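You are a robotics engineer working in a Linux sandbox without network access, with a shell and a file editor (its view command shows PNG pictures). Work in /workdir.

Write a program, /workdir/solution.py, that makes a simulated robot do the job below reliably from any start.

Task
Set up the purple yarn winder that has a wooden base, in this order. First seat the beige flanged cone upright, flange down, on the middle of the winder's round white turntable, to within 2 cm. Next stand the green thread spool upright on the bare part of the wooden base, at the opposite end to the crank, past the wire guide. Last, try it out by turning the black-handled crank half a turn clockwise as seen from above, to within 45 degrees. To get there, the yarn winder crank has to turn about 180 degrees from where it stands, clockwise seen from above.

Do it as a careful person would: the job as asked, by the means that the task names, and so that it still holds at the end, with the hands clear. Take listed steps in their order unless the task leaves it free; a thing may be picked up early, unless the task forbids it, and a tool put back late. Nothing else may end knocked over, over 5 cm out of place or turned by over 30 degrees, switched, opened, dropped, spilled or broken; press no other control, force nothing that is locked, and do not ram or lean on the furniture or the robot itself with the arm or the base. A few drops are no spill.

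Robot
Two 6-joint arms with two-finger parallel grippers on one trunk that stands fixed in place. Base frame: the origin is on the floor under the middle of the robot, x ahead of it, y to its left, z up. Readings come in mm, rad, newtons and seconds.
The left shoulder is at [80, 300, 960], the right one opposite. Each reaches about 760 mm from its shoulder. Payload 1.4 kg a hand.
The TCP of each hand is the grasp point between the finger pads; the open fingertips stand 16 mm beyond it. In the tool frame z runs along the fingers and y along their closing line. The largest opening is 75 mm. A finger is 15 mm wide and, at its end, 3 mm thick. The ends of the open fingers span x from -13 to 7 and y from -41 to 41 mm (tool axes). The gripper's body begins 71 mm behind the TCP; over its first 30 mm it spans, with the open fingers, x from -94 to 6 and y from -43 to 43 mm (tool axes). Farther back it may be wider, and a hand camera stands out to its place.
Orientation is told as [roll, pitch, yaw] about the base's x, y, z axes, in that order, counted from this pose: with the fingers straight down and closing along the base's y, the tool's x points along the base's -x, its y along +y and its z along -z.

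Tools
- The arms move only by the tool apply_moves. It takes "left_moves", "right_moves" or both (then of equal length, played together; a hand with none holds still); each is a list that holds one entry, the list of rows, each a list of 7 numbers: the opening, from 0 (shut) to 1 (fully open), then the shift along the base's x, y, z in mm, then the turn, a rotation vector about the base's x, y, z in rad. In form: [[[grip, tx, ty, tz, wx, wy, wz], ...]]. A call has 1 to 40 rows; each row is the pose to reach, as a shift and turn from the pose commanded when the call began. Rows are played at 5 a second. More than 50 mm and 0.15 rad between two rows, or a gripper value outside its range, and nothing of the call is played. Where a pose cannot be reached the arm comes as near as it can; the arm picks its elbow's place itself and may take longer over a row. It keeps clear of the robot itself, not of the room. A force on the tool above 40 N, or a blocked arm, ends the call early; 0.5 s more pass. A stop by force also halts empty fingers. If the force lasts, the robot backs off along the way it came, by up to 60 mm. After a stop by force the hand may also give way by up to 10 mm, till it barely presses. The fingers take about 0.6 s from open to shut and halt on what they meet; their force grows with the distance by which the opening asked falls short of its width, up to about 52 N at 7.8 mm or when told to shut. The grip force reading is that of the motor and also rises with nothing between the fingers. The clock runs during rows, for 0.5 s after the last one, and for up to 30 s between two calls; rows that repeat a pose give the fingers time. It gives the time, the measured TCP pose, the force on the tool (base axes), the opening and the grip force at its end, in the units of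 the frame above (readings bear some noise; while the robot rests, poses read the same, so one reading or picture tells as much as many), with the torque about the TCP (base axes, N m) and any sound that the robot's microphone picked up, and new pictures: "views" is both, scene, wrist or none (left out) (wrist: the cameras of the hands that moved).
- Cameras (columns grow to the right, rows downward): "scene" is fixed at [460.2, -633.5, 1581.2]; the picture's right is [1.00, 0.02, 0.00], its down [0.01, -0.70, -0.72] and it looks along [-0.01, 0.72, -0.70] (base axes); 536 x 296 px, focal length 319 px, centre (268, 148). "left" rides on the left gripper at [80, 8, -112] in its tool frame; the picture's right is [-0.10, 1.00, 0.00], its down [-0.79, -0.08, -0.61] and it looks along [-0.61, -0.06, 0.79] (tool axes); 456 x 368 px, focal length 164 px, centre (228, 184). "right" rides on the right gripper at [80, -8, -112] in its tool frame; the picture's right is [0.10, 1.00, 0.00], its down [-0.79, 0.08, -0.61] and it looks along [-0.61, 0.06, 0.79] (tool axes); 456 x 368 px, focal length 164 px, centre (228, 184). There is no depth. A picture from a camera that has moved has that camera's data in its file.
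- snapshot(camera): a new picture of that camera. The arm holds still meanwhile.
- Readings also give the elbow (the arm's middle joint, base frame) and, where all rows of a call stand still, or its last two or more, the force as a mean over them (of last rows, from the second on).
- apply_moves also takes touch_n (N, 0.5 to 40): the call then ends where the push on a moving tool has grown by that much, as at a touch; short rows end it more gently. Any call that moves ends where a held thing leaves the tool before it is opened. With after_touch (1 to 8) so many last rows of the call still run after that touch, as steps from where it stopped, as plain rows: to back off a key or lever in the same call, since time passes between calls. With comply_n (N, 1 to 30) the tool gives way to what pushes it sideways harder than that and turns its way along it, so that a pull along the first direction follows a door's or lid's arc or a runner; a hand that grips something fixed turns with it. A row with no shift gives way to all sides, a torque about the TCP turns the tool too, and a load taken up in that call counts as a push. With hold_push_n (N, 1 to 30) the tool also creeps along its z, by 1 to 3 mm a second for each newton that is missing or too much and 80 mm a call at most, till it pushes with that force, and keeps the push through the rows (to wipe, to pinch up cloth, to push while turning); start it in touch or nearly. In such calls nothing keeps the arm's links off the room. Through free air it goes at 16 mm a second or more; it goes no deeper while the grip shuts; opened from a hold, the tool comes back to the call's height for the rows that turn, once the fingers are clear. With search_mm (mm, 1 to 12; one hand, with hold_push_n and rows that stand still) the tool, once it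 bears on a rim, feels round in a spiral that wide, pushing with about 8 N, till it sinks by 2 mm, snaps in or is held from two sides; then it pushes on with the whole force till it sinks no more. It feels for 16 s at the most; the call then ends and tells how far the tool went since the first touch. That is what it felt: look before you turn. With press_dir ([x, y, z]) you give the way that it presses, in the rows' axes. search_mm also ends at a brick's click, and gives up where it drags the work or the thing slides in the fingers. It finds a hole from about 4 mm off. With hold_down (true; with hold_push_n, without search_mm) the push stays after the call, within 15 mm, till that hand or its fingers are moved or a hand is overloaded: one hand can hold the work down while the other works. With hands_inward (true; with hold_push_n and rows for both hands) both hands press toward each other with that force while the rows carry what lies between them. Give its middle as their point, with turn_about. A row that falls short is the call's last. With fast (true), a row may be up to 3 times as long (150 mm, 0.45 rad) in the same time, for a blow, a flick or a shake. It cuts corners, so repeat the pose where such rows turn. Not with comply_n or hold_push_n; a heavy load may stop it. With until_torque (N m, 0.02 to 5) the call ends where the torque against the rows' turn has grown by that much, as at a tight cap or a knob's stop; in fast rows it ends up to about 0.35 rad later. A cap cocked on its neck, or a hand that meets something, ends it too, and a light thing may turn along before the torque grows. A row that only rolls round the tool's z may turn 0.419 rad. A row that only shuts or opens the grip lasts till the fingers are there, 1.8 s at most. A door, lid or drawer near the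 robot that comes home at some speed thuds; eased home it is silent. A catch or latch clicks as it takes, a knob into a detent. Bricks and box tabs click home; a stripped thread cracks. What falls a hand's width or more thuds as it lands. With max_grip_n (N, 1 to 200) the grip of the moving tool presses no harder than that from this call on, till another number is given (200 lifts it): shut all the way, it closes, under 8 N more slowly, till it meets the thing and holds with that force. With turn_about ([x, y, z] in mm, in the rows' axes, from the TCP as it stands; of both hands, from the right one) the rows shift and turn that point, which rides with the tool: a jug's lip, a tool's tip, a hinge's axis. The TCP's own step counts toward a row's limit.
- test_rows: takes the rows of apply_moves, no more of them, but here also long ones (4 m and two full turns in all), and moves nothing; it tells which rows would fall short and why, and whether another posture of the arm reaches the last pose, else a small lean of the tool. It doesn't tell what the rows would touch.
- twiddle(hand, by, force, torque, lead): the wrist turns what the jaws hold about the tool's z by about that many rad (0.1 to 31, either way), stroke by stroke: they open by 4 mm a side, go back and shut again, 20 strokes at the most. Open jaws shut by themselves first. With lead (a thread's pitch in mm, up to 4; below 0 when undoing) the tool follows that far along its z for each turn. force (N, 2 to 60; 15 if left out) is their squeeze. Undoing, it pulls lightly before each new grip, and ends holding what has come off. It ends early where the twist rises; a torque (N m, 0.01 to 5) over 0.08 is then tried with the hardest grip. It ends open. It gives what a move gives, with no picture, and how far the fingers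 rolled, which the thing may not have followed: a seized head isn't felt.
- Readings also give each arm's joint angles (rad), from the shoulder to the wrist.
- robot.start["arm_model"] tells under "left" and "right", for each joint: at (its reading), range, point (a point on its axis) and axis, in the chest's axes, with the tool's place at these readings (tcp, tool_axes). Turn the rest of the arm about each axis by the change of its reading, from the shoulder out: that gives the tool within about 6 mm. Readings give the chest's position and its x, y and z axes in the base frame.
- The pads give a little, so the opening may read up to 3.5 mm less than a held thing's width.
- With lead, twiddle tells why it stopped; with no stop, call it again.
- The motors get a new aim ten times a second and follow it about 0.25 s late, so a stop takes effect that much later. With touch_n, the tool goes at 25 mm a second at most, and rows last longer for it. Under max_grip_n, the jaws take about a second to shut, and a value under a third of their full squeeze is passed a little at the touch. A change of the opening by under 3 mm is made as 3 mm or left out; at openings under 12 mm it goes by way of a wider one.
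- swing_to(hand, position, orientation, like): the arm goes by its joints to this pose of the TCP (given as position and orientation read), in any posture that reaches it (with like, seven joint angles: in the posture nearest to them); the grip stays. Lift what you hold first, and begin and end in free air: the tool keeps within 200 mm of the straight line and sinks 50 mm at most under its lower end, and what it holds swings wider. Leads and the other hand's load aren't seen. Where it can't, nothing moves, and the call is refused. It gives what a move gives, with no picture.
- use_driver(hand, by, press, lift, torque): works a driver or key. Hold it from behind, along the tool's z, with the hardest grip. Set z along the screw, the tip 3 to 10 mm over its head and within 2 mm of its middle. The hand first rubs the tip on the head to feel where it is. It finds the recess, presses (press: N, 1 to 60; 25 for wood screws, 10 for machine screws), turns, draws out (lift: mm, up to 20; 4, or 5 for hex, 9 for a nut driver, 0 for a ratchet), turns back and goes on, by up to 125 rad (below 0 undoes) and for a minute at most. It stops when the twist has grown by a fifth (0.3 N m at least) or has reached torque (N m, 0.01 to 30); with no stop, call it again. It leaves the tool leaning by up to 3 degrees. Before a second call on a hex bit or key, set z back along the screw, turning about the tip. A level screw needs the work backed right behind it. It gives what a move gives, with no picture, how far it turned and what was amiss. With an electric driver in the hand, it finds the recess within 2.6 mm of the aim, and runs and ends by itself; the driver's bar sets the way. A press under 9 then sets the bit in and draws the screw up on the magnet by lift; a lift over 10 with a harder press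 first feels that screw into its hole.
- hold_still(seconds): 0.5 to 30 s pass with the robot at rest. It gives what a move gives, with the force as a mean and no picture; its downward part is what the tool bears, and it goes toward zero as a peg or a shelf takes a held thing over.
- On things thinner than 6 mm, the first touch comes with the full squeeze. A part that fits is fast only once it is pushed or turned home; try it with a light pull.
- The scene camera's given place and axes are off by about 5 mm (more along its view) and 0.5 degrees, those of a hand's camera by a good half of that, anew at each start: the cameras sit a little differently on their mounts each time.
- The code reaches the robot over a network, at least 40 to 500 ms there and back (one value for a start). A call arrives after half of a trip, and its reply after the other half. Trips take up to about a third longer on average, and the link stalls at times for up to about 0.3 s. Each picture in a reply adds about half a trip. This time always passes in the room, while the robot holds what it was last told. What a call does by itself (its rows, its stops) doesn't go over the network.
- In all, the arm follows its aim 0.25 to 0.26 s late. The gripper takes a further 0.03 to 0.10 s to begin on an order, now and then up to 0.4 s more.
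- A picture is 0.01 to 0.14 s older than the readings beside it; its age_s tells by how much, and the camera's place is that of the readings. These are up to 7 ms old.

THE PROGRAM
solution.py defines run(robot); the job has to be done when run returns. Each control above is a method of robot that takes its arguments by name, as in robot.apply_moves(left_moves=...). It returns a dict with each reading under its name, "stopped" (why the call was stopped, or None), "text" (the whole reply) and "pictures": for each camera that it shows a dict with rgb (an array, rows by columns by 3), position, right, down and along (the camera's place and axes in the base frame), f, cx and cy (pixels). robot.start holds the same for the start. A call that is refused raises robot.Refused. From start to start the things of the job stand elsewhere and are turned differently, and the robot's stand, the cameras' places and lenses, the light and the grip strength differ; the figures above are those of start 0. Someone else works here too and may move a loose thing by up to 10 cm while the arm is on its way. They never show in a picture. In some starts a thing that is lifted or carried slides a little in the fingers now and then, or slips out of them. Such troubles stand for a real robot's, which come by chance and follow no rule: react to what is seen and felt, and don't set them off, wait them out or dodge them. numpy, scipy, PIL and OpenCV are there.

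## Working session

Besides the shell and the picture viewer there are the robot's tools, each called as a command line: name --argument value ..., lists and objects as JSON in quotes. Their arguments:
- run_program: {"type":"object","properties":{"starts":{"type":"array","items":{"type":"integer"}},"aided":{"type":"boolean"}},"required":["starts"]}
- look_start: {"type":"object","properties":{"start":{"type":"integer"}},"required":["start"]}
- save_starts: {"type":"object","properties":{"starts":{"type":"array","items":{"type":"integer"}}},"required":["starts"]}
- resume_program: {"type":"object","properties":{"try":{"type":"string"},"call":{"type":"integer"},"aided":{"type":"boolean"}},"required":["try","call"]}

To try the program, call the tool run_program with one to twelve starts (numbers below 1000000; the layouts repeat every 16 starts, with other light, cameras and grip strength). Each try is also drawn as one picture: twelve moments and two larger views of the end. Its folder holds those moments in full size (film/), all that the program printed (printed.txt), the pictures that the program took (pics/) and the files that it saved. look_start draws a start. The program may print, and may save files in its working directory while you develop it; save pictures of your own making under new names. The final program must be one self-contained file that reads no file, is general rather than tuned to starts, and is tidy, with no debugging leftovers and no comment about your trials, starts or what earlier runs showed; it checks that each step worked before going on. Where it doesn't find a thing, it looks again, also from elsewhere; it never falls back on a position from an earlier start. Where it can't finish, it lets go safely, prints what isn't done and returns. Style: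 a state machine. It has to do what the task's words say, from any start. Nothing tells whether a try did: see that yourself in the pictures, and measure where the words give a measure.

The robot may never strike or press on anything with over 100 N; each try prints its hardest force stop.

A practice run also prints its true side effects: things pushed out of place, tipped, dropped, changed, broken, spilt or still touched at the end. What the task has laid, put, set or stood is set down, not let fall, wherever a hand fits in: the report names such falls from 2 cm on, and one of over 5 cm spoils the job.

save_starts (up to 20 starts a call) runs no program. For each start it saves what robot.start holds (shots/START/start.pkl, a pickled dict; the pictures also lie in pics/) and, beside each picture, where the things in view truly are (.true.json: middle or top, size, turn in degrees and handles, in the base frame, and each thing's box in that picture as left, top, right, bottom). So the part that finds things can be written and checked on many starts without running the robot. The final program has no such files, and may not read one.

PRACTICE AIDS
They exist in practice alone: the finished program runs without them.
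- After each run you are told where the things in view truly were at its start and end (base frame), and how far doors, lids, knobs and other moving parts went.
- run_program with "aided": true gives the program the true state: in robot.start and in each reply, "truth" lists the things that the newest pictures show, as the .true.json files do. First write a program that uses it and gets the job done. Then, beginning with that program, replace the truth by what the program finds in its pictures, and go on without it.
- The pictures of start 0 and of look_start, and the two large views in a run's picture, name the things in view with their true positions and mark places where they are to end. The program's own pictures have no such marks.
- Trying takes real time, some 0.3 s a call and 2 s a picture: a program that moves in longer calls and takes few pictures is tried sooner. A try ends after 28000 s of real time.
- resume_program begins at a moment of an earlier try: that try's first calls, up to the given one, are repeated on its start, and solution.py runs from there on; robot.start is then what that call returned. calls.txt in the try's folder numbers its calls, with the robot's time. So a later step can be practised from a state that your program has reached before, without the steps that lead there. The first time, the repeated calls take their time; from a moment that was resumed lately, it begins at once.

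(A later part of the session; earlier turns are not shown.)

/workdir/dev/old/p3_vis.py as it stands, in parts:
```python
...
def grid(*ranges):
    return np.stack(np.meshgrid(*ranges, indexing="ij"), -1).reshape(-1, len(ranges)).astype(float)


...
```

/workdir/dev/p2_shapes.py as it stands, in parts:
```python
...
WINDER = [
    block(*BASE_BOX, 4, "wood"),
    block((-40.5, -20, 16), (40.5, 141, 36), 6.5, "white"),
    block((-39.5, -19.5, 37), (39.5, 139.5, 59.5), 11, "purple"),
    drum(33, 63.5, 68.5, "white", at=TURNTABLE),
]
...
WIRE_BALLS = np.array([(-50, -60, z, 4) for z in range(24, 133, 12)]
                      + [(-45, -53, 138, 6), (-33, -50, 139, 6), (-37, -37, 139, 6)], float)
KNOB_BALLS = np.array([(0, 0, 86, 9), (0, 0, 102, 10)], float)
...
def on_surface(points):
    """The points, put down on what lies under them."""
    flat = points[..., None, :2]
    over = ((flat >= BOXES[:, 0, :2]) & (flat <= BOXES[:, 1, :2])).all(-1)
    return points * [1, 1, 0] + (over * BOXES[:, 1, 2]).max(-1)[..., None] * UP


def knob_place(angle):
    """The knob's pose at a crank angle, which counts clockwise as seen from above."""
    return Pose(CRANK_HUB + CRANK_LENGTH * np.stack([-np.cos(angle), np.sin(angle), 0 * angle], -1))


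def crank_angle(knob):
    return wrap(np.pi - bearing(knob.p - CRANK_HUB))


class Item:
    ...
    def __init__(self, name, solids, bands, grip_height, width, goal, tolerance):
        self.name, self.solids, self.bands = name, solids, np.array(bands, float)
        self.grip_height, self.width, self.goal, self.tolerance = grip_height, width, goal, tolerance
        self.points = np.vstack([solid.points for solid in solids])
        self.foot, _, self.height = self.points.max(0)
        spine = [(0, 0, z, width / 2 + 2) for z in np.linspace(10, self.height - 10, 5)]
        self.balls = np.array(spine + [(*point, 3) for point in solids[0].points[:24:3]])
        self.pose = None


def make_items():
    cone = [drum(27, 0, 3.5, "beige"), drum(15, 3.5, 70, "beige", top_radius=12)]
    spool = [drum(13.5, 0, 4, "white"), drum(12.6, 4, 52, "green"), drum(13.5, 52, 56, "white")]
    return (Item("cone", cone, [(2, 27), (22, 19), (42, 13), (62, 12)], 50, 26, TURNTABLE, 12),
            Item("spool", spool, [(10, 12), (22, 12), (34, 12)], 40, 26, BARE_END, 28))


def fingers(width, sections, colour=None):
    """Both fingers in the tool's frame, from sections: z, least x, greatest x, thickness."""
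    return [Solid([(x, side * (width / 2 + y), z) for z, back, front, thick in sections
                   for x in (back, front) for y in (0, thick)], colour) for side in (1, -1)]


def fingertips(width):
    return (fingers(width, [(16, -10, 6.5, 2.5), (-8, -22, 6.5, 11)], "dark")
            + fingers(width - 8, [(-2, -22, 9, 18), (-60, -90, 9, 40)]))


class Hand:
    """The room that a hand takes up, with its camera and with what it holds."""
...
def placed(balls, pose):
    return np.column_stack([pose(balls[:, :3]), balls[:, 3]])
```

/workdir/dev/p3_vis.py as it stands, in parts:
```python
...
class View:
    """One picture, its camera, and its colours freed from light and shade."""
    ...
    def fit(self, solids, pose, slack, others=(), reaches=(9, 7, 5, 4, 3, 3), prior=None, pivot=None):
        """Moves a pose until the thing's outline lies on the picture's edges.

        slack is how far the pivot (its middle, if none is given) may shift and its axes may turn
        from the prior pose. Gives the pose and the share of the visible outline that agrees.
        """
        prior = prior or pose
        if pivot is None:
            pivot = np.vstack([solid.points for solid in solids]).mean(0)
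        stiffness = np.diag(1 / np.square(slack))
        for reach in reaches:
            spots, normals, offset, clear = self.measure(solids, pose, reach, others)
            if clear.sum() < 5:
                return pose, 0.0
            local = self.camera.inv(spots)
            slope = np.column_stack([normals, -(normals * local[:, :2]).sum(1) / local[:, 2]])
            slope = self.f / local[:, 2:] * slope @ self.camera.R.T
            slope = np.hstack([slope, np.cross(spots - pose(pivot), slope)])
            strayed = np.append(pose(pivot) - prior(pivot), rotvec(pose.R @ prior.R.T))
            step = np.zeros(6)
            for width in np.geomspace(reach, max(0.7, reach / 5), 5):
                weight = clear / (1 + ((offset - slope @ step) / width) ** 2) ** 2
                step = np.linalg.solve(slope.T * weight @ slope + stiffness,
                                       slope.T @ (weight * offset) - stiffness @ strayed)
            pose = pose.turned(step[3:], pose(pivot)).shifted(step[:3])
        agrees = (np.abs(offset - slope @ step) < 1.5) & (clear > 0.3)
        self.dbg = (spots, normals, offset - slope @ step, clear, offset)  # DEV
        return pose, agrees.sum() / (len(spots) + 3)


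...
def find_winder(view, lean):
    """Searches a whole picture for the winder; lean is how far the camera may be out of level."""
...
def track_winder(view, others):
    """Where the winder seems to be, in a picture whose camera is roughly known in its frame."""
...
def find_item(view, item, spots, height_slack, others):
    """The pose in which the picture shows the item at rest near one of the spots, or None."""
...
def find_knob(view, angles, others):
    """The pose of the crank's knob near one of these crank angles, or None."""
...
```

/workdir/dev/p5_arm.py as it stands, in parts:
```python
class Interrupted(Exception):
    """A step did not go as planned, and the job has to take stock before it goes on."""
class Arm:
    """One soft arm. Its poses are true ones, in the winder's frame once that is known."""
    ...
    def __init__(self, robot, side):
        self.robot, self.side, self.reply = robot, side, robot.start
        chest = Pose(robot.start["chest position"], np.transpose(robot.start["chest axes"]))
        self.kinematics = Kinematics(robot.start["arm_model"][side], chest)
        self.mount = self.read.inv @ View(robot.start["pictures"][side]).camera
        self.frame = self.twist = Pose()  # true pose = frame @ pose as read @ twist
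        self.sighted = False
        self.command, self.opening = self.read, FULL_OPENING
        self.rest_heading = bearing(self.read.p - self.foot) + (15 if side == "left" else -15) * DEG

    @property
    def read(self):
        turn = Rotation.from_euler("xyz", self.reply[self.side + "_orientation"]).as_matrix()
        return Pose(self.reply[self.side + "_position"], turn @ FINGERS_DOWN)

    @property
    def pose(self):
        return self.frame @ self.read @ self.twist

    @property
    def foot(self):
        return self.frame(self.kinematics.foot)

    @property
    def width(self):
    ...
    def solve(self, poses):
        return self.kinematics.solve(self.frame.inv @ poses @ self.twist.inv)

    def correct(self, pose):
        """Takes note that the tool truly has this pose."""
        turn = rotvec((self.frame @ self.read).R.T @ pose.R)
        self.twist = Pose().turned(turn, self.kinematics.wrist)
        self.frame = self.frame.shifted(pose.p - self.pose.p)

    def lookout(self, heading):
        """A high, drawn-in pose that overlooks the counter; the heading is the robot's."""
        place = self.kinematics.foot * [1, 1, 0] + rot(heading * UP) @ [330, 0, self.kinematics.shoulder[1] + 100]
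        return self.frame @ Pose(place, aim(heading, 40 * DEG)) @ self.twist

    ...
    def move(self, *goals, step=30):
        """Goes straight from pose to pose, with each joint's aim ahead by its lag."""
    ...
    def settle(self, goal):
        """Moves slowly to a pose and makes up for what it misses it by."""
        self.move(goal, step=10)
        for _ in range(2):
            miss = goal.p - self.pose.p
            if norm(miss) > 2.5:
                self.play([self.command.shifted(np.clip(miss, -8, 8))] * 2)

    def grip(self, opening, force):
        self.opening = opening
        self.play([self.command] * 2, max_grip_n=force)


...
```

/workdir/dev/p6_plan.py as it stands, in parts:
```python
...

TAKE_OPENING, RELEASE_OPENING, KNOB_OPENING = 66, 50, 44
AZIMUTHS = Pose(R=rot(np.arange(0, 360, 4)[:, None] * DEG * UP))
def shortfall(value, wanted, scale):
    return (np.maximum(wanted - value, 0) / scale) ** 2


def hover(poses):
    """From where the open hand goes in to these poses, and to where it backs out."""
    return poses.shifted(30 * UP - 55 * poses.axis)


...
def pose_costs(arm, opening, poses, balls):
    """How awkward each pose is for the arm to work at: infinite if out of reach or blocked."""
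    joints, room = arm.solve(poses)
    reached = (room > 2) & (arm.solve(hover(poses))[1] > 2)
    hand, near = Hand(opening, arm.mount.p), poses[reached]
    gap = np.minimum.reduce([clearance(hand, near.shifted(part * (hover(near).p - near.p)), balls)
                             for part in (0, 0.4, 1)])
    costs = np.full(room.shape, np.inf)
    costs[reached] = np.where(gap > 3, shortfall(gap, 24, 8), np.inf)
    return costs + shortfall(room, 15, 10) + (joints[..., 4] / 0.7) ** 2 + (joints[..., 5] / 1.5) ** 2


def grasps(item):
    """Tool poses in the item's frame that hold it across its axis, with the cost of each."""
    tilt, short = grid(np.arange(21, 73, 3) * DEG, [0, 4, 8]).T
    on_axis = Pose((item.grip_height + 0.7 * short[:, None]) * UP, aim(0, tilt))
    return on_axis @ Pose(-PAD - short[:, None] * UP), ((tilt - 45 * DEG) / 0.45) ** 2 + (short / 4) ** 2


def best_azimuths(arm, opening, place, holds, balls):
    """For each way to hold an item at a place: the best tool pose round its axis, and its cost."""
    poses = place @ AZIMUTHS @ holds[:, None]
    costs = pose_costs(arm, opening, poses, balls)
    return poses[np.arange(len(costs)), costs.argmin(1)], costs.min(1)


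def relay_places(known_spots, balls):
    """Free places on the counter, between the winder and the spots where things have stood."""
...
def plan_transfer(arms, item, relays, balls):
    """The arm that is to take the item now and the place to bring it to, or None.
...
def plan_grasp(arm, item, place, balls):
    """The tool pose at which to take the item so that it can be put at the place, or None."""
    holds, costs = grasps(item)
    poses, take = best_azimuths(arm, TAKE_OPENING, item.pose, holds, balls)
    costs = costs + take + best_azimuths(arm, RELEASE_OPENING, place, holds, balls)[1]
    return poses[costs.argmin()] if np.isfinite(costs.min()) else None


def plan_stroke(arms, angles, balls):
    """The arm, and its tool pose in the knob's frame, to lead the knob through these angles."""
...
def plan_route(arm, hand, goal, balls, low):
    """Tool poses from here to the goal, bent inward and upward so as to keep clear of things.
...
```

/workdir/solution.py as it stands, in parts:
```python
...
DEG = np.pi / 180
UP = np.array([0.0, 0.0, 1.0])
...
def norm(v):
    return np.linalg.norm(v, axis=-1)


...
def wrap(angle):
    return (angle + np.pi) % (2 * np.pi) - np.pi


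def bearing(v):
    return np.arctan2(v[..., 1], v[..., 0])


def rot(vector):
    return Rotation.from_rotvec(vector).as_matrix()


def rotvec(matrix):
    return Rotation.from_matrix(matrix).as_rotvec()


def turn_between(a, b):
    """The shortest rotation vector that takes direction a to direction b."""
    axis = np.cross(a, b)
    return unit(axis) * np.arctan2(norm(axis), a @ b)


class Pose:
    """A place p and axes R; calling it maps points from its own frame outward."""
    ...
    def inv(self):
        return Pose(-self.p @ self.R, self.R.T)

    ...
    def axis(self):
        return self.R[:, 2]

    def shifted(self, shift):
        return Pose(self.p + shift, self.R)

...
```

```bash
cd /workdir/dev && python3 - <<'E'
s=open('p5_arm.py').read()
s=s.replace('''        self.rest_heading = bearing(self.read.p - self.foot) + (15 if side == "left" else -15) * DEG
''','''        outward = 1 if side == "left" else -1
        self.rest_heading = outward * max(outward * bearing(self.read.p - self.foot), 20 * DEG)
''')
open('p5_arm.py','w').write(s)
s=open('p6_plan.py').read()
s=s.replace("shortfall(gap, 24, 8), np.inf)","shortfall(gap, 24, 8) + shortfall(gap, 13, 2), np.inf)").replace("(room > 2) & (arm.solve(hover(poses))[1] > 2)","(room > 0) & (arm.solve(hover(poses))[1] > 0)").replace("shortfall(room, 15, 10) +","shortfall(room, 15, 6) +").replace("np.arange(21, 73, 3) * DEG, [0, 4, 8]","np.arange(24, 73, 2) * DEG, [0, 4, 8, 11]")
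open('p6_plan.py','w').write(s)
s=open('p2_shapes.py').read()
s=s.replace("        self.pose = None\n","        self.pose, self.moves, self.ruled_out = None, 0, []\n")
open('p2_shapes.py','w').write(s)
E
cat > p7_job.py <<'E'
# ---------------------------------------------------------------- the job

class State(Enum):
    """Each state is carried out by the Job method of its name, which gives the next state."""
    SURVEY = auto()
    CHOOSE = auto()
    SEARCH = auto()
    APPROACH = auto()
    GRASP = auto()
    CARRY = auto()
    SET_DOWN = auto()
    FACE_CRANK = auto()
    TURN_CRANK = auto()
    REVIEW = auto()
    RECOVER = auto()
    GIVE_UP = auto()
    DONE = auto()


class Job:
    MOST_VISITS = 24

    def __init__(self, robot):
        self.robot = robot
        self.arms = [Arm(robot, side) for side in ("left", "right")]
        self.items = make_items()
        self.known_spots = []  # where things have been seen on the counter
        self.arm = None  # the arm at work; the other one rests
        self.item = self.place = None  # what is being moved, and where to
        self.target = None  # the tool pose that the hand is about to go in to
        self.hold = None  # the item's pose in the tool's frame, while it is held
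        self.crank = self.crank_goal = None
        self.reviewed = False

    def run(self):
        state, visits = State.SURVEY, Counter()
        while state is not State.DONE:
            visits[state] += 1
            try:
                state = getattr(self, state.name.lower())()
            except (Interrupted, self.robot.Refused) as trouble:
                print(f"{state.name.lower()}: {trouble}")
                state = State.DONE if state is State.GIVE_UP else State.RECOVER
            if visits[state] >= self.MOST_VISITS:
                state = State.GIVE_UP
        undone = [f"the {item.name} is not in place" for item in self.items if not item.in_place]
        undone += ["the crank has not made its half turn"] * (not self.crank_turned(30 * DEG))
        print("Not done: " + "; ".join(undone) if undone else "The yarn winder is set up and tried out.")

    # ---- states

    def survey(self):
        """Finds the winder, which is the frame for all else, and how its crank stands."""
        self.arm = None
        for arm in self.arms:
            arm.move(arm.pose.shifted(90 * UP), arm.lookout(arm.rest_heading))
        for view, lean in self.overviews():
            winder = find_winder(view, lean)
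            if winder:
                for arm in self.arms:
                    arm.frame = winder.inv @ arm.frame
                self.scene_camera = view.camera = winder.inv @ view.camera
                self.note_crank(view, [(WINDER, Pose())])
                self.note_items(view, [(WINDER, Pose())])
                return State.CHOOSE
        return State.GIVE_UP

    def choose(self):
        """Picks the first step of the task that is still to do."""
        self.item = next((item for item in self.items if not item.in_place), None)
        if not self.item:
            return State.REVIEW if self.crank_turned(25 * DEG) else State.FACE_CRANK
        if not self.item.pose:
            return State.SEARCH
        balls = self.obstacles()
        plan = plan_transfer(self.arms, self.item, relay_places(self.known_spots, balls), balls)
        if not plan:
            print(f"No way was found to move the {self.item.name}.")
            return State.GIVE_UP
        arm, self.place = plan
        self.employ(arm)
        return State.APPROACH

    def search(self):
        """Looks for a missing item, from one place after another."""
        self.rest()
        for view, _ in self.overviews():
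            self.note_items(view, self.surroundings())
            if self.item.pose:
                return State.CHOOSE
        print(f"The {self.item.name} was not found.")
        return State.GIVE_UP

    def approach(self):
        """Brings the open hand before the item, and sees that the item is still there."""
        arm, item = self.arm, self.item
        expected, self.target = item.pose, plan_grasp(arm, item, self.place, self.obstacles())
        if not self.target:
            return State.CHOOSE
        arm.opening = TAKE_OPENING
        self.travel(hover(self.target))
        if not self.sight_item(130) or norm(item.pose.p - expected.p) > 12:
            return State.CHOOSE
        self.target = plan_grasp(arm, item, self.place, self.obstacles())
        return State.GRASP if self.target else State.CHOOSE

    def grasp(self):
        """Goes in, centres the fingers on the item and shuts them."""
        arm, item = self.arm, self.item
        expected = item.pose
        arm.move(self.target, step=12)
        if not self.sight_item(130) or norm(item.pose.p - expected.p) > 15:
            arm.move(hover(arm.pose), step=15)
            return State.CHOOSE
        arm.settle(self.target.shifted(item.pose.p - expected.p))
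        arm.grip(0, ITEM_SQUEEZE)
        if abs(arm.width - item.width) > 6:
            self.let_go(TAKE_OPENING)
            return State.CHOOSE
        hold = arm.pose.inv @ item.pose
        self.hold = Pose(hold.p * [1, 0, 1], rot(turn_between(hold.axis, hold.axis * [1, 0, 1])) @ hold.R)
        item.moves += 1
        return State.CARRY

    def carry(self):
        """Lifts the item and brings it over its place."""
        self.arm.move(self.arm.pose.shifted(LIFT * UP), step=10)
        self.look()
        self.travel(self.release_pose().shifted(LIFT * UP))
        return State.SET_DOWN

    def set_down(self):
        """Lowers the item until it bears on the surface, lets go, and sees where it stands."""
        arm = self.arm
        self.look()
        arm.settle(self.release_pose().shifted(7 * UP))
        self.look()
        foot = arm.pose @ self.hold
        arm.move(arm.pose.shifted((self.place.p[2] - foot.p[2] - 3) * UP), step=4)
        self.let_go(RELEASE_OPENING)
        self.item.pose = self.place
        self.sight_item(60)
        return State.CHOOSE

    def face_crank(self):
        """Brings the open hand before the knob, and sees how far the crank has come."""
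        if self.crank is None:
            for view, _ in self.overviews():
                if self.note_crank(view, self.surroundings()):
                    return State.FACE_CRANK
            return State.GIVE_UP
        plan = plan_stroke(self.arms, np.linspace(self.crank, self.crank_goal, 5), self.obstacles())
        if not plan:
            print("The crank is out of reach.")
            return State.GIVE_UP
        arm, self.knob_hold = plan
        self.employ(arm)
        arm.opening, expected = KNOB_OPENING, self.crank
        self.travel(hover(knob_place(expected) @ self.knob_hold))
        self.note_crank(self.look(), self.surroundings())
        return State.TURN_CRANK if abs(self.crank - expected) < 20 * DEG else State.CHOOSE

    def turn_crank(self):
        """Leads the knob through one stroke, gripped so lightly that it can turn in the fingers."""
        arm = self.arm
        knob = knob_place(self.crank)
        arm.move(knob @ self.knob_hold, step=12)
        seen = find_knob(self.look(), [self.crank], self.surroundings())
        if seen:
            arm.correct(arm.pose.shifted(knob.p - seen.p))
        arm.settle(knob @ self.knob_hold)
        arm.grip(0, KNOB_SQUEEZE)
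        if abs(arm.width - KNOB_WIDTH) < 5:
            stroke = np.clip(1.15 * (self.crank_goal - self.crank), -75 * DEG, 75 * DEG)
            arm.move(*knob_place(self.crank + stroke * np.linspace(0, 1, 11)[1:]) @ self.knob_hold)
            self.crank += stroke / 1.15
        self.let_go(KNOB_OPENING)
        if not self.note_crank(self.look(), self.surroundings()):
            self.crank = None
        return State.CHOOSE if self.crank_turned(12 * DEG) else State.FACE_CRANK

    def review(self):
        """Takes the hands away and checks once more that everything is as it should be."""
        self.rest()
        return State.DONE

    def recover(self):
        """After a stop or a slip: carries on with what is still held, or else frees the hand."""
        if self.hold:
            self.arm.grip(0, ITEM_SQUEEZE)
            if self.arm.width > self.item.width - 8:
                return State.CARRY
            self.item.pose = Pose(on_surface((self.arm.pose @ self.hold).p))
            self.let_go(TAKE_OPENING)
            self.sight_item(130)
        elif self.arm:
            self.let_go(max(self.arm.opening, KNOB_OPENING))
        return State.CHOOSE if self.scene_camera else State.SURVEY

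    def give_up(self):
        """Sets down what is held and takes the hands away."""
        if self.hold:
            foot = (self.arm.pose @ self.hold).p
            self.arm.move(self.arm.pose.shifted(on_surface(foot) - foot), step=8)
            self.let_go(RELEASE_OPENING)
        self.rest()
        return State.DONE

    # ---- what is known

    def crank_turned(self, within):
        return self.crank is not None and abs(self.crank - self.crank_goal) < within

    def obstacles(self):
        """Balls that fill the slender things around, apart from the one being handled."""
        balls = [placed(item.balls, item.pose) for item in self.items if item.pose and item is not self.item]
        if self.item and self.crank is not None:
            balls.append(placed(KNOB_BALLS, knob_place(self.crank)))
        return np.vstack([WIRE_BALLS, *balls])

    def surroundings(self):
        """The posed solids that may hide the thing being handled from a camera."""
        things = [(item.solids, item.pose) for item in self.items if item.pose and item is not self.item]
        if self.arm:
            things.append((self.hand().seen, self.arm.pose))
        return [(WINDER, Pose())] + things

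    def hand(self):
        return Hand(self.arm.width, self.arm.mount.p, self.hold and self.item, self.hold)

    # ---- looking

    def picture(self, camera):
        reply = self.robot.snapshot(camera=camera)
        for arm in self.arms:
            arm.reply = {**arm.reply, **reply}
        return View(reply["pictures"][camera])

    def look(self):
        """Takes a picture with the working hand, and corrects the hand's pose and its hold by it."""
        arm = self.arm
        view = self.picture(arm.side)
        view.camera = arm.mount
        in_hand = [(self.hand().seen, Pose())]
        if self.hold:
            if arm.width < self.item.width - 8:
                raise Interrupted(f"the {self.item.name} has slipped out")
            hold, share = view.fit(self.item.solids, self.hold, [5, 1, 5, DEG, 3 * DEG, DEG], in_hand)
            view.hold_share = share  # DEV
            self.hold = hold if share > 0.5 else self.hold
            in_hand.append((self.item.solids, self.hold))
        elif not arm.sighted:
            tool, share = view.fit(fingertips(arm.width), Pose(), [3] * 3 + [0.3 * DEG] * 3)
            view.tip_share = share  # DEV
            if share > 0.65:
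                arm.mount, arm.sighted = tool.inv @ arm.mount, True
        view.camera = arm.pose @ arm.mount
        others = [(solids, arm.pose @ pose) for solids, pose in in_hand]
        others += [(item.solids, item.pose) for item in self.items
                   if item.pose and not (self.hold and item is self.item)]
        winder = track_winder(view, others)
        view.winder = winder  # DEV
        if winder:
            view.camera = winder.inv @ view.camera
            arm.correct(view.camera @ arm.mount.inv)
        return view

    def overviews(self):
        """Pictures of the whole counter, each with how far its camera may be out of level."""
        view = self.picture("scene")
        view.camera = getattr(self, "scene_camera", None) or view.camera
        yield view, 1e-4

    def note_items(self, view, others):
        spots = grid(np.arange(-200, 400, 6), np.arange(-750, 600, 6), [0])
        spots = spots[np.min([norm((spots - arm.foot)[:, :2]) for arm in self.arms], 0) < 820]
        for item in self.items:
            if not item.pose:
                allowed = np.all([norm(spots - spot) > 30 for spot in item.ruled_out + [UP * 1e3]], 0)
                item.pose = find_item(view, item, spots[allowed], 1, others)
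                if item.pose:
                    self.known_spots.append(item.pose.p)

    def sight_item(self, radius):
        """Looks for the item around where it should be. Forgets its place if it is not there."""
        view, item = self.look(), self.item
        span = np.arange(-radius, radius + 1, 4)
        seen = find_item(view, item, item.pose.p + grid(span, span, [0]), 4, self.surroundings())
        if seen:
            error = on_surface(seen.p) - seen.p
            self.arm.correct(self.arm.pose.shifted(error))
            seen = seen.shifted(error)
        item.pose = seen
        return seen

    def note_crank(self, view, others):
        knob = find_knob(view, np.arange(0, 360, 6) * DEG, others)
        if knob:
            if self.crank_goal is None:
                self.crank_goal = crank_angle(knob) + np.pi
            halfway = self.crank_goal - np.pi / 2
            self.crank = halfway + wrap(crank_angle(knob) - halfway)
        return knob

    # ---- moving

    def employ(self, arm):
        """Makes this the working arm; it begins by taking its bearings from the winder."""
        if arm is not self.arm:
            self.rest()
            self.arm = arm
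            arm.move(arm.lookout(bearing(arm.frame.inv.p - arm.kinematics.foot)))
            self.look()

    def rest(self):
        if self.arm:
            self.arm.move(*self.route(self.arm.lookout(self.arm.rest_heading)))
            self.arm = None

    def route(self, goal):
        return plan_route(self.arm, self.hand(), goal, self.obstacles(), low=bool(self.hold))

    def travel(self, goal):
        """Goes round the obstacles to a pose; on a long way it looks again before the end."""
        way = self.route(goal)
        if len(way) > 7:
            self.arm.move(*way[:-4])
            self.look()
            way = self.route(goal)
        self.arm.move(*way)

    def let_go(self, opening):
        self.hold = None
        self.arm.grip(opening, ITEM_SQUEEZE)
        self.arm.move(hover(self.arm.pose), step=12)


def run(robot):
    Job(robot).run()
E
sed -i 's/^TAKE_OPENING, RELEASE_OPENING, KNOB_OPENING = 66, 50, 44/&\nITEM_SQUEEZE, KNOB_SQUEEZE = 18, 1.5\nLIFT = 20\nKNOB_WIDTH = 16/' p6_plan.py
python3 - <<'E'
s=open('/workdir/dev/p2_shapes.py').read()
s=s.replace("""0, []

""","""0, []

    @property
    def in_place(self):
        return bool(self.pose and self.pose.axis[2] > 0.98 and norm(self.pose.p - self.goal) < self.tolerance)

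""",1)
open('/workdir/dev/p2_shapes.py','w').write(s)
E
cat > dbg.py <<'E'


# ---- development logging (not part of the final program)
import pickle, traceback, time
def run(robot):
    np.set_printoptions(precision=1, suppress=True, linewidth=250)
    out = open('dbg.txt', 'w'); T = {}; LOOKS = []
    def td(r):
        T.update({t['name'] + ('_top' if 'top' in t else ''): t for t in r.get('truth') or []})
    def W():
        a = np.array(T["yarn winder's yarn stand_top"]['top']); b = np.array(T['yarn winder crank']['pivot']); c = np.array(T['yarn winder spindle_top']['top'])
        R = rot(UP * (bearing(b - a) - np.pi / 2)); p = (a + b + c - R[:, 1] * 15) / 3; p[2] = a[2] - 16
        return Pose(p, R)
    def tru():
        if not T: return ''
        try:
            o = 'TRUE'
            for n, h in (('yarn cone', 35), ('thread spool', 28)):
                o += f" {(W().inv(np.array(T[n]['centre'])) - UP * h).round()}t{T[n]['tilt']}"
            return o + f" cr{T['yarn winder crank']['now']} W{W().p.round()}"
        except KeyError: return 'TRUE?'
    def log(*a): print(*a, file=out, flush=True)
    td(robot.start)
    class Proxy:
        start = robot.start; Refused = robot.Refused; t = 0; n = 0; pic = None
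        def __getattr__(s, name):
            def call(**kw):
                r = getattr(robot, name)(**kw); td(r); s.t = r.get('time_s', s.t); s.n += 1
                if name == 'snapshot': s.pic = r['pictures'][kw['camera']]
                elif name == 'apply_moves':
                    h = 'left' if 'left_moves' in kw else 'right'; a = job.arms[h == 'right']; a.reply = r
                    log(f"    #{s.n} {s.t} {h} rows{len(kw[h + '_moves'][0])} at {a.pose.p} h{bearing(a.pose.axis) / DEG:.0f} t{np.arccos(-a.pose.axis[2]) / DEG:.0f} w{a.width} F{r[h + '_contact_force']}", r['stopped'] or '', 'OUT' * ('out of reach' in r['text']), *[l for l in r['text'].splitlines() if 'sound' in l or 'hear' in l])
                return r
            return call
    px = Proxy(); job = Job(px)
    def est(): return ' '.join(f"{i.pose.p.round()}t{np.arccos(i.pose.axis[2].clip(-1, 1)) / DEG:.0f}" if i.pose else 'None' for i in job.items) + (f" cr{job.crank / DEG:.0f}" if job.crank is not None else ' crNone')
    def wrap_state(name):
        f = getattr(job, name)
        def g():
            log(name.upper()); r = f(); log('  ->', r.name, est(), tru()); return r
        setattr(job, name, g)
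    for st in State:
        if st is not State.DONE: wrap_state(st.name.lower())
    def wrap_fn(name):
        f = globals()[name]
        def g(view, *a, **k):
            rec = dict(fn=name, n=px.n, pic=dict(px.pic), cam=(view.camera.p, view.camera.R), free=view.free > .5, truth=dict(T), args=plain(a), kw=plain(k))
            r = f(view, *a, **k); rec['res'] = plain(r); LOOKS.append(rec)
            log(f"    #{px.n} {name}", a[0].name if name == 'find_item' else '', 'None' if r is None else (r(view.camera.p) - view.camera.p, rotvec(r.R) / DEG) if name == 'track_winder' else r.p,
                *[f"{k}={getattr(view, k):.2f}" for k in ('merit', 'hold_share', 'tip_share', 'share') if hasattr(view, k)],
                f"hold {job.hold.inv.p} tilt{np.arccos(-job.hold.axis[2]) / DEG:.0f} foot {(job.arm.pose @ job.hold).p}" if job.hold else '')
            return r
        globals()[name] = g
    def plain(x):
        if isinstance(x, Pose): return ('Pose', np.array(x.p), np.array(x.R))
        if isinstance(x, Solid): return ('Solid', x.points, x.colour)
        if isinstance(x, Item): return ('Item', x.name)
        if isinstance(x, (list, tuple)): return [plain(y) for y in x]
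        if isinstance(x, dict): return {k: plain(y) for k, y in x.items()}
        return x
    for n in ('find_winder', 'track_winder', 'find_item', 'find_knob'): wrap_fn(n)
    try: job.run()
    except Exception: log(traceback.format_exc()); raise
    finally:
        pickle.dump(LOOKS, open('looks.pkl', 'wb')); print('est', est(), 'calls', px.n, 't', px.t)
E
cat > mk.sh <<'E'
#!/bin/bash
cd /workdir/dev
if [ "$1" = final ]; then cat p[0-9]_*.py | grep -v '# DEV$' > ../solution.py; else cat p[0-9]_*.py dbg.py > ../solution.py; fi
python3 -m py_compile ../solution.py && wc -l ../solution.py
E
chmod +x mk.sh; sed -i 's/^        self.dbg = (spots, normals, offset - slope @ step, clear, offset)  # DEV/&\n        self.share = agrees.sum() \/ (len(spots) + 3)  # DEV/' p3_vis.py; tail -c 50 p4_kin.py | od -c | tail -3; ./mk.sh
```

```text
0000040       s   e   l   f   .   w   r   i   s   t   ,       R   )  \n
0000060  \n  \n
0000062
1202 ../solution.py
```

```bash
cd /workdir/dev && python3 - <<'E'
s=open('p7_job.py').read()
def rep(a,b,n=1):
    global s
    assert a in s,a
    s=s.replace(a,b) if n==0 else s.replace(a,b,n)
rep('''        self.known_spots = []''','''        self.frame = None  # the robot's base frame in the winder's, as the scene camera has it
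        self.known_spots = []''')
rep('''                self.scene_camera = view.camera = winder.inv @ view.camera
''','''                self.frame, view.camera = winder.inv, winder.inv @ view.camera
''')
rep("if self.scene_camera else","if self.frame else")
rep('''        view.camera = getattr(self, "scene_camera", None) or view.camera
        yield view, 1e-4
''','''        view.camera = (self.frame or Pose()) @ view.camera
        yield view, 1e-4
        for arm in self.arms[::-1]:
            self.arm = arm
            for heading in (-50, -15, 20):
                arm.move(arm.lookout(heading * DEG))
                yield self.look(), 3 * DEG
            self.rest()
''')
rep("        winder = track_winder(view, others)\n","        winder = self.frame and track_winder(view, others)\n")
a=s.index("    def obstacles(self)");b=s.index("    def surroundings")
s=s[:a]+'''    def obstacles(self, apart_from):
        """Balls that fill the slender things around, apart from an item or the knob."""
        balls = [placed(item.balls, item.pose) for item in self.items if item.pose and item is not apart_from]
        if self.crank is not None and apart_from is not KNOB:
            balls.append(placed(KNOB_BALLS, knob_place(self.crank)))
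        return np.vstack([WIRE_BALLS, *balls])

    def release_pose(self):
        """The tool pose at which the held item stands on its place."""
        poses, costs = best_azimuths(self.arm, RELEASE_OPENING, self.place, self.hold.inv[None],
                                     self.obstacles(self.item))
        if not np.isfinite(costs[0]):
            raise Interrupted("the place is out of reach")
        return poses[0]

'''+s[b:]
rep("balls = self.obstacles()","balls = self.obstacles(self.item)")
rep("self.place, self.obstacles())","self.place, self.obstacles(item))",0)
rep("5), self.obstacles())","5), self.obstacles(KNOB))")
rep("goal, self.obstacles(), low","goal, self.obstacles(self.hold and self.item), low")
open('p7_job.py','w').write(s)
E
./mk.sh
```

```text
1217 ../solution.py
```

run_program --starts '[0]' --aided true

```text
start 0: the program ran to its end; ended at 494 s after 333 calls; force stops 0; side effects: none; picture: runs/006_start0/film.png
truly, at the start (base frame, mm): yarn cone middle [562.0, -293.0, 913.0], turned -40.0 degrees; yarn winder spindle top [611.0, 79.0, 946.0], turned 178.0 degrees; thread spool middle [607.0, -194.0, 906.0], turned -57.0 degrees; yarn winder's yarn stand top [607.0, -46.0, 894.0], turned 178.0 degrees; yarn winder crank middle [583.0, 175.0, 962.0], turned to -0.0 degrees (shut 0.0, open 360.0); tumble dryer start button middle [500.0, -281.0, 758.0], slid to -0.0 (shut 0.0, open 2.0); tumble dryer power button middle [503.0, -176.0, 758.0], slid to -0.0 (shut 0.0, open 2.0); tumble dryer water tank middle [588.0, 160.0, 766.0], slid to 0.0 (shut 0.0, open 200.0); washing machine soap drawer middle [597.0, -483.0, 767.0], slid to 0.0 (shut 0.0, open 200.0); yarn winder middle [611.0, 64.0,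 949.0], turned 178.0 degrees; yarn winder spindle middle [611.0, 79.0, 943.0], turned to -0.0 degrees (shut 0.0, open 360.0); stain brush middle [592.0, -549.0, 895.0], turned -92.0 degrees; tumble dryer program dial middle [500.0, -20.0, 774.0], turned to -0.0 degrees (shut 0.0, open 315.0); flannel middle [702.0, 457.0, 881.0], its own corners [[842.0, 587.0, 881.0], [582.0, 598.0, 881.0], [567.0, 336.0, 881.0], [827.0, 324.0, 881.0]], 100% lying open; washing machine program dial middle [500.0, -661.0, 774.0], turned to -0.0 degrees (shut 0.0, open 315.0); bar of laundry soap middle [752.0, -550.0, 892.0], turned -92.0 degrees
truly, at the end (base frame, mm): yarn cone middle [611.0, 81.0, 981.0], turned 34.0 degrees; yarn winder spindle top [611.0, 79.0, 946.0], turned -150.0 degrees; thread spool middle [608.0, -47.0, 922.0], turned -24.0 degrees; yarn winder's yarn stand top [607.0, -46.0, 894.0], turned 178.0 degrees; yarn winder crank middle [643.0, 182.0, 962.0], turned to 164.0 degrees (shut 0.0, open 360.0); stain brush middle [592.0, -549.0, 895.0], turned -92.0 degrees; tumble dryer start button middle [500.0, -281.0, 758.0], slid to -0.0 (shut 0.0, open 2.0); flannel middle [702.0, 457.0, 881.0], its own corners [[842.0, 587.0, 881.0], [582.0, 598.0, 881.0], [567.0, 336.0, 881.0], [827.0, 324.0, 881.0]], 100% lying open; washing machine soap drawer middle [597.0, -483.0, 767.0], slid to 0.0 (shut 0.0, open 200.0); sponge middle [587.0, -698.0, 894.0]; washing machine program dial middle [500.0, -661.0, 774.0], turned to -0.0 degrees (shut 0.0, open 315.0); yarn winder spindle middle [611.0, 79.0, 943.0], turned to 327.9 degrees (shut 0.0, open 360.0); yarn winder middle [610.0, 64.0, 949.0], turned 178.0 degrees; bar of laundry soap middle [752.0, -550.0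, 892.0], turned -92.0 degrees
truly, parts that move: yarn winder crank turns from 0 (shut) to 360 (open) degrees: -0 at the start, -0 to 168 on the way, 164 at the end; tumble dryer start button slides from 0 (shut) to 2 (open) mm: -0 at the start, -0 to -0 on the way, -0 at the end; tumble dryer power button slides from 0 (shut) to 2 (open) mm: -0 at the start, -0 to -0 on the way, -0 at the end; tumble dryer water tank slides from 0 (shut) to 200 (open) mm: 0 at the start, 0 to 0 on the way, 0 at the end; washing machine soap drawer slides from 0 (shut) to 200 (open) mm: 0 at the start, 0 to 0 on the way, 0 at the end; yarn winder spindle turns from 0 (shut) to 360 (open) degrees: -0 at the start, -0 to 336 on the way, 327.9 at the end; tumble dryer program dial turns from 0 (shut) to 315 (open) degrees: -0 at the start, -0 to -0 on the way, -0 at the end; washing machine program dial turns from 0 (shut) to 315 (open) degrees: -0 at the start, -0 to -0 on the way, -0 at the end
The yarn winder is set up and tried out.
est [ 3. 14. 68.]t0 [   1. -112.   16.]t0 cr163 calls 333 t 494.0
```

```bash
cd /workdir/runs/006_start0 && sed 's/array//g' dbg.txt | cut -c1-170 | head -120; grep -c . dbg.txt
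```

```text
SURVEY
    #1 3.2 left rows13 at [ 367.9  413.2 1060.3] h20 t40 w75.0 F[3.7, 1.1, 2.4]  
    #2 6.4 right rows13 at [ 370.6 -412.5 1061.5] h-20 t40 w75.0 F[0.2, 1.2, 0.3]  
    #3 find_winder  [607.   70.6 875.1] share=0.95 
    #3 find_knob  [-44.9 109.7  -0.3] share=0.86 
    #3 find_item cone [ -38.5 -359.7   -0. ] merit=1.27 share=0.42 
    #3 find_item spool [   3.9 -257.6    0. ] merit=1.11 share=0.77 
  -> CHOOSE [ -38. -360.   -0.]t0 [   4. -258.    0.]t0 cr-0 TRUE [ -37. -358.    0.]t0 [   5. -258.    0.]t0 cr-0.0 W[611.  64. 878.]
CHOOSE
    #4 10.5 right rows12 at [-267.3 -192.9  180.8] h36 t39 w75.0 F[2.7, 1.5, 1.7]  
    #5 track_winder  (([ 4.9, -2.2, -1.2]), ([-2.2,  2.2,  0.4])) tip_share=0.89 share=0.91 
  -> APPROACH [ -38. -360.   -0.]t0 [   4. -258.    0.]t0 cr-0 TRUE [ -37. -358.    0.]t0 [   5. -258.    0.]t0 cr-0.0 W[611.  64. 878.]
APPROACH
    #6 13.9 right rows11 at [-133.8 -313.5  138.3] h13 t40 w65.9 F[-4.2, 0.3, -1.2]  
    #7 track_winder  (([ 5.3, -9.1,  0.2]), ([ 0.4, -0. ,  0.7])) share=0.95 
    #8 15.9 right rows6 at [ -79.4 -363.1  118.3] h4 t39 w65.9 F[-6.6, 0.8, -3.2]  
    #9 track_winder  (([ 1.1, -0.6, -0.3]), ([-0.2, -0.1,  0.2])) share=0.94 
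    #9 find_item cone [ -37.  -360.2   -0.8] merit=1.31 share=0.14 
  -> GRASP [ -37. -360.    0.]t0 [   4. -258.    0.]t0 cr-0 TRUE [ -37. -358.    0.]t0 [   5. -258.    0.]t0 cr-0.0 W[611.  64. 878.]
GRASP
    #10 18.7 right rows8 at [ -38.6 -360.4   50.3] h1 t40 w65.9 F[-4.1, -0.8, 0.0]  
    #11 track_winder  None share=0.53 
    #11 find_item cone [ -37.9 -359.8    1.4] merit=1.21 share=0.37 
    #12 20.0 right rows2 at [ -39.1 -359.6   48.8] h1 t40 w65.9 F[3.3, 0.0, 0.1]  
    #13 23.6 right rows2 at [ -41.2 -359.7   47.2] h-0 t40 w26.0 F[2.3, 0.3, 0.2]  
  -> CARRY [ -38. -360.    0.]t0 [   4. -258.    0.]t0 cr-0 TRUE [ -37. -359.    0.]t0 [   5. -258.    0.]t0 cr-0.0 W[611.  64. 878.]
CARRY
    #14 24.8 right rows3 at [ -42.5 -359.3   62.2] h-0 t39 w26.0 F[-0.5, -0.3, -2.3]  
    #15 track_winder  (([-0.4,  0. , -1. ]), ([ 0.1, -0. ,  0.2])) hold_share=0.80 share=0.55 hold [-5.1 -0.3 48.8] tilt38 foot [ -36.3 -359.2   13.5]
    #16 27.5 right rows9 at [ -66.3 -268.8   76.9] h23 t38 w26.0 F[-3.5, -1.2, -1.8]  
    #17 track_winder  (([ 3.1,  1. , -1.4]), ([1. , 0.3, 0.5])) hold_share=0.97 share=0.94 hold [-3.6  0.  47.5] tilt38 foot [ -63.4 -267.8   29.4]
    #18 29.3 right rows5 at [ -59.4 -210.    67.4] h36 t37 w26.0 F[-5.2, -1.7, -1.3]  
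  -> SET_DOWN [ -38. -360.    0.]t0 [   4. -258.    0.]t0 cr-0 TRUE [ -55. -209.   18.]t3 [   5. -258.    0.]t0 cr-0.0 W[611.  64. 878.]
SET_DOWN
    #19 track_winder  (([ 2. ,  1.5, -0.4]), ([0.9, 0.7, 0. ])) hold_share=0.83 share=0.91 hold [-3.7  0.2 47.9] tilt38 foot [ -56.8 -207.9   19.5]
    #20 30.7 right rows3 at [ -58.2 -207.9   54.2] h35 t38 w26.0 F[0.7, 0.1, 1.8]  
    #21 track_winder  (([0.5, 0.3, 0.5]), ([0. , 0.4, 0.1])) hold_share=0.92 share=0.93 hold [-4.9 -0.  48.2] tilt39 foot [ -55.  -205.5    5.9]
    #22 32.4 right rows4 at [ -56.3 -207.2   50. ] h35 t38 w26.0 F[2.8, -0.4, 3.5]  
    #23 33.5 right rows2 at [ -59.2 -208.    45.2] h35 t38 w50.0 F[0.8, 0.1, 1.9]  
    #24 35.7 right rows8 at [ -88.3 -229.5  116.2] h35 t38 w50.0 F[-0.7, -0.1, -2.2]  
    #25 track_winder  (([-2.6, -2.5, -0.6]), ([-0.3, -1.2, -0.5])) share=0.94 
    #25 find_item cone [ -53.3 -205.2    1.7] merit=1.35 share=0.24 
  -> CHOOSE [ -53. -205.    0.]t0 [   4. -258.    0.]t0 cr-0 TRUE [ -51. -204.    0.]t0 [   5. -258.    0.]t0 cr-0.0 W[611.  64. 878.]
CHOOSE
    #26 40.7 right rows18 at [-237.1 -486.9  192. ] h-22 t42 w50.0 F[-1.3, 0.3, -1.7]  
    #27 43.2 left rows10 at [-246.9   93.7  181.1] h-21 t39 w75.0 F[-0.7, 1.6, -1.6]  
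    #28 track_winder  (([ 4.1, -6. , -0.8]), ([-1.7, -1.5,  1.1])) tip_share=0.78 share=0.96 
  -> APPROACH [ -53. -205.    0.]t0 [   4. -258.    0.]t0 cr-0 TRUE [ -51. -204.    0.]t0 [   5. -258.    0.]t0 cr-0.0 W[611.  64. 878.]
APPROACH
    #29 47.1 left rows14 at [-125.8 -110.9  126.4] h-39 t47 w65.9 F[-5.5, 4.1, -2.6]  
    #30 track_winder  (([-1.3, -4. ,  0.5]), ([-0.8, -0.1, -0.3])) share=0.84 
    #31 48.9 left rows5 at [ -83.6 -173.9  115.7] h-44 t50 w65.9 F[-7.1, 5.7, -3.0]  
    #32 track_winder  (([-2.9, -3.5,  3.9]), ([0.1, 0.3, 0.9])) share=0.57 
    #32 find_item cone [ -50.5 -204.9   -1.2] merit=1.37 share=0.28 
  -> GRASP [ -50. -205.    0.]t0 [   4. -258.    0.]t0 cr-0 TRUE [ -51. -204.    0.]t0 [   5. -258.    0.]t0 cr-0.0 W[611.  64. 878.]
GRASP
    #33 51.6 left rows8 at [ -55.5 -202.1   48.2] h-44 t50 w65.9 F[-6.9, 5.9, -1.3]  
    #34 track_winder  None share=0.51 
    #34 find_item cone [ -51.5 -206.3    0.8] merit=1.30 share=0.38 
    #35 52.9 left rows2 at [ -54.4 -204.2   50.4] h-44 t50 w65.9 F[-6.7, 6.5, -0.5]  
    #36 56.5 left rows2 at [ -54.2 -203.6   49. ] h-44 t50 w25.4 F[-7.4, 7.1, -0.4]  
  -> CARRY [ -51. -206.    0.]t0 [   4. -258.    0.]t0 cr-0 TRUE [ -51. -204.    0.]t0 [   5. -258.    0.]t0 cr-0.0 W[611.  64. 878.]
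CARRY
    #37 57.7 left rows3 at [ -55.5 -202.7   67.4] h-44 t50 w25.4 F[-4.6, 4.2, -1.3]  
    #38 track_winder  None hold_share=0.95 share=0.48 hold [-2.3  2.1 49.3] tilt49 foot [ -52.3 -205.5   18.2]
    #39 61.2 left rows13 at [-66.5   6.4 146.3] h-40 t48 w25.4 F[-2.6, 1.0, -2.5]  
    #40 track_winder  (([ 2.9,  2.1, -1.4]), ([ 1.2, -0.2,  0.4])) hold_share=0.94 share=0.88 hold [-2.5  2.5 49.1] tilt49 foot [-64.3   4.9  97.1]
    #41 63.3 left rows6 at [ -2.8  18.4 134.4] h-40 t48 w25.4 F[-1.1, 0.3, 1.0]  
  -> SET_DOWN [ -51. -206.    0.]t0 [   4. -258.    0.]t0 cr-0 TRUE [-0. 17. 85.]t2 [   5. -258.    0.]t0 cr-0.0 W[611.  64. 878.]
SET_DOWN
    #42 track_winder  (([-1.4, -0.9, -0.2]), ([ 0.2, -0.2,  0.3])) hold_share=0.87 share=0.82 hold [-2.4  2.2 49.2] tilt49 foot [-1.3 17.  85.1]
    #43 64.7 left rows3 at [ -2.4  17.2 120. ] h-40 t49 w25.4 F[7.3, -1.5, 2.1]  
    #44 65.6 left rows2 at [ -3.2  16.  119.7] h-41 t49 w25.4 F[-1.9, 2.2, -4.8]  
    #45 66.6 left rows2 at [ -3.2  17.6 123.5] h-40 t49 w25.4 F[-0.5, 0.4, -2.7]  
    #46 track_winder  (([-0.5, -1.2,  1.2]), ([ 0.1, -0. , -0.1])) hold_share=0.81 share=0.81 hold [-2.2  1.9 49.2] tilt48 foot [-0.7 15.  74.3]
    #47 68.2 left rows4 at [ -1.5  18.  116.4] h-40 t49 w25.4 F[6.3, -2.3, 2.6]  
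    #48 69.3 left rows2 at [ -1.9  18.5 114.2] h-40 t49 w49.6 F[2.6, -1.2, 0.7]  
    #49 71.5 left rows8 at [-32.1  44.5 176.8] h-40 t48 w49.6 F[0.6, 0.0, -1.5]  
    #50 track_winder  (([ 0.9,  2.4, -0.3]), ([0. , 0.2, 0.1])) share=0.96 
    #50 find_item cone [ 2.5 14.4 66.7] merit=1.29 share=0.39 
  -> CHOOSE [ 3. 14. 68.]t0 [   4. -258.    0.]t0 cr-0 TRUE [-0. 17. 68.]t0 [   5. -258.    0.]t0 cr0.1 W[611.  64. 878.]
CHOOSE
    #51 76.9 left rows20 at [-249.7  338.5  181.5] h20 t39 w49.6 F[4.3, 0.2, 2.4]  
    #52 79.9 right rows12 at [-275.1 -191.5  187.9] h31 t42 w50.0 F[-1.7, -0.7, -2.4]  
    #53 track_winder  (([ 1. , -0.3, -1.5]), ([-1.4, -0.1, -0.1])) share=0.92 
  -> APPROACH [ 3. 14. 68.]t0 [   4. -258.    0.]t0 cr-0 TRUE [-0. 17. 68.]t0 [   5. -258.    0.]t0 cr0.1 W[611.  64. 878.]
APPROACH
    #54 83.1 right rows11 at [-106.8 -246.2  126.6] h17 t50 w65.9 F[-2.8, 0.1, -0.6]  
    #55 track_winder  (([ 0.6, -1.9,  0.1]), ([ 0.2,  0. , -0.1])) share=0.93 
    #56 84.9 right rows5 at [ -42.6 -269.4   99.3] h12 t54 w65.9 F[-4.4, 0.1, -0.3]  
    #57 track_winder  (([ 0.1,  1.4, -1.1]), ([ 0.1, -0. , -0.2])) share=0.89 
    #57 find_item spool [   4.4 -260.2    1.9] merit=1.41 share=0.95 
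  -> GRASP [ 3. 14. 68.]t0 [   4. -260.    0.]t0 cr-0 TRUE [-0. 17. 68.]t0 [   5. -258.    0.]t0 cr0.1 W[611.  64. 878.]
GRASP
    #58 87.6 right rows8 at [   2.7 -258.7   40. ] h12 t54 w65.9 F[-8.9, -1.3, -0.1]  
    #59 track_winder  None share=0.54 
    #59 find_item spool [   3.6 -258.1    1. ] merit=1.43 share=0.96 
    #60 89.1 right rows2 at [   2.8 -258.6   39.4] h12 t54 w65.9 F[2.6, 0.8, -0.1]  
    #61 92.7 right rows2 at [   2.6 -258.5   39. ] h12 t54 w26.0 F[3.5, 0.1, 0.1]  
  -> CARRY [ 3. 14. 68.]t0 [   4. -258.    0.]t0 cr-0 TRUE [-0. 17. 68.]t0 [   5. -258.    0.]t0 cr0.1 W[611.  64. 878.]
CARRY
    #62 93.8 right rows3 at [   3.1 -259.3   53.7] h12 t54 w26.0 F[-0.1, 0.3, -1.7]  
    #63 track_winder  (([-1.1, -1. , -0.1]), ([-0.3,  0.1,  0.3])) hold_share=0.95 share=0.69 hold [-1.  -0.1 38.7] tilt54 foot [   4.1 -259.4   14.9]
    #64 96.4 right rows8 at [  -1.2 -174.1   85.8] h31 t53 w26.0 F[-5.1, -1.0, -0.8]  
    #65 track_winder  (([-1.6,  4.2, -0.5]), ([ 0.8,  0.2, -0.1])) hold_share=0.93 share=0.93 hold [ 0.1  0.2 38.6] tilt53 foot [  -1.1 -174.3   47.3]
    #66 98.3 right rows5 at [   0.1 -116.    73.6] h44 t53 w26.0 F[0.0, -0.1, 1.2]  
  -> SET_DOWN [ 3. 14. 68.]t0 [   4. -258.    0.]t0 cr-0 TRUE [-0. 17. 68.]t0 [  -1. -118.   32.]t1 cr0.1 W[611.  64. 878.]
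SET_DOWN
    #67 track_winder  (([ 0.7,  1.4, -0.6]), ([ 0.9, -0.2,  0.2])) hold_share=0.93 share=0.89 hold [ 0.4  0.3 38.6] tilt53 foot [   0.  -116.5   35. ]
    #68 99.8 right rows3 at [  -0.3 -115.8   58.9] h44 t53 w26.0 F[4.4, 0.7, 1.7]  
    #69 100.8 right rows2 at [  -1.6 -112.8   58.7] h45 t53 w26.0 F[-4.9, -1.8, 0.3]  
    #70 101.7 right rows2 at [   0.5 -112.6   62.6] h45 t53 w26.0 F[-5.8, -2.2, -0.3]  
    #71 track_winder  (([-0.4, -1. ,  1.6]), ([-0.4,  0. , -0.3])) hold_share=0.93 share=0.79 hold [ 0.4  0.3 38.5] tilt53 foot [   0.4 -113.    24.1]
    #72 103.4 right rows4 at [   1.6 -110.3   54.6] h45 t53 w26.0 F[-0.1, 0.8, 2.2]  
    #73 104.6 right rows2 at [   1.4 -110.2   53.5] h45 t53 w50.0 F[0.1, 0.4, 2.7]  
    #74 106.7 right rows8 at [ -30.  -141.5  114.7] h45 t53 w50.0 F[9.8, 2.6, 1.9]  
    #75 track_winder  (([-0.3, -1.2, -1.3]), ([ 0.3, -0.1, -0. ])) share=0.93 
    #75 find_item spool [   1.1 -111.6   16.5] merit=1.43 share=0.97 
  -> CHOOSE [ 3. 14. 68.]t0 [   1. -112.   16.]t0 cr-0 TRUE [-0. 17. 68.]t0 [   1. -111.   16.]t0 cr0.1 W[611.  64. 878.]
CHOOSE
549
```

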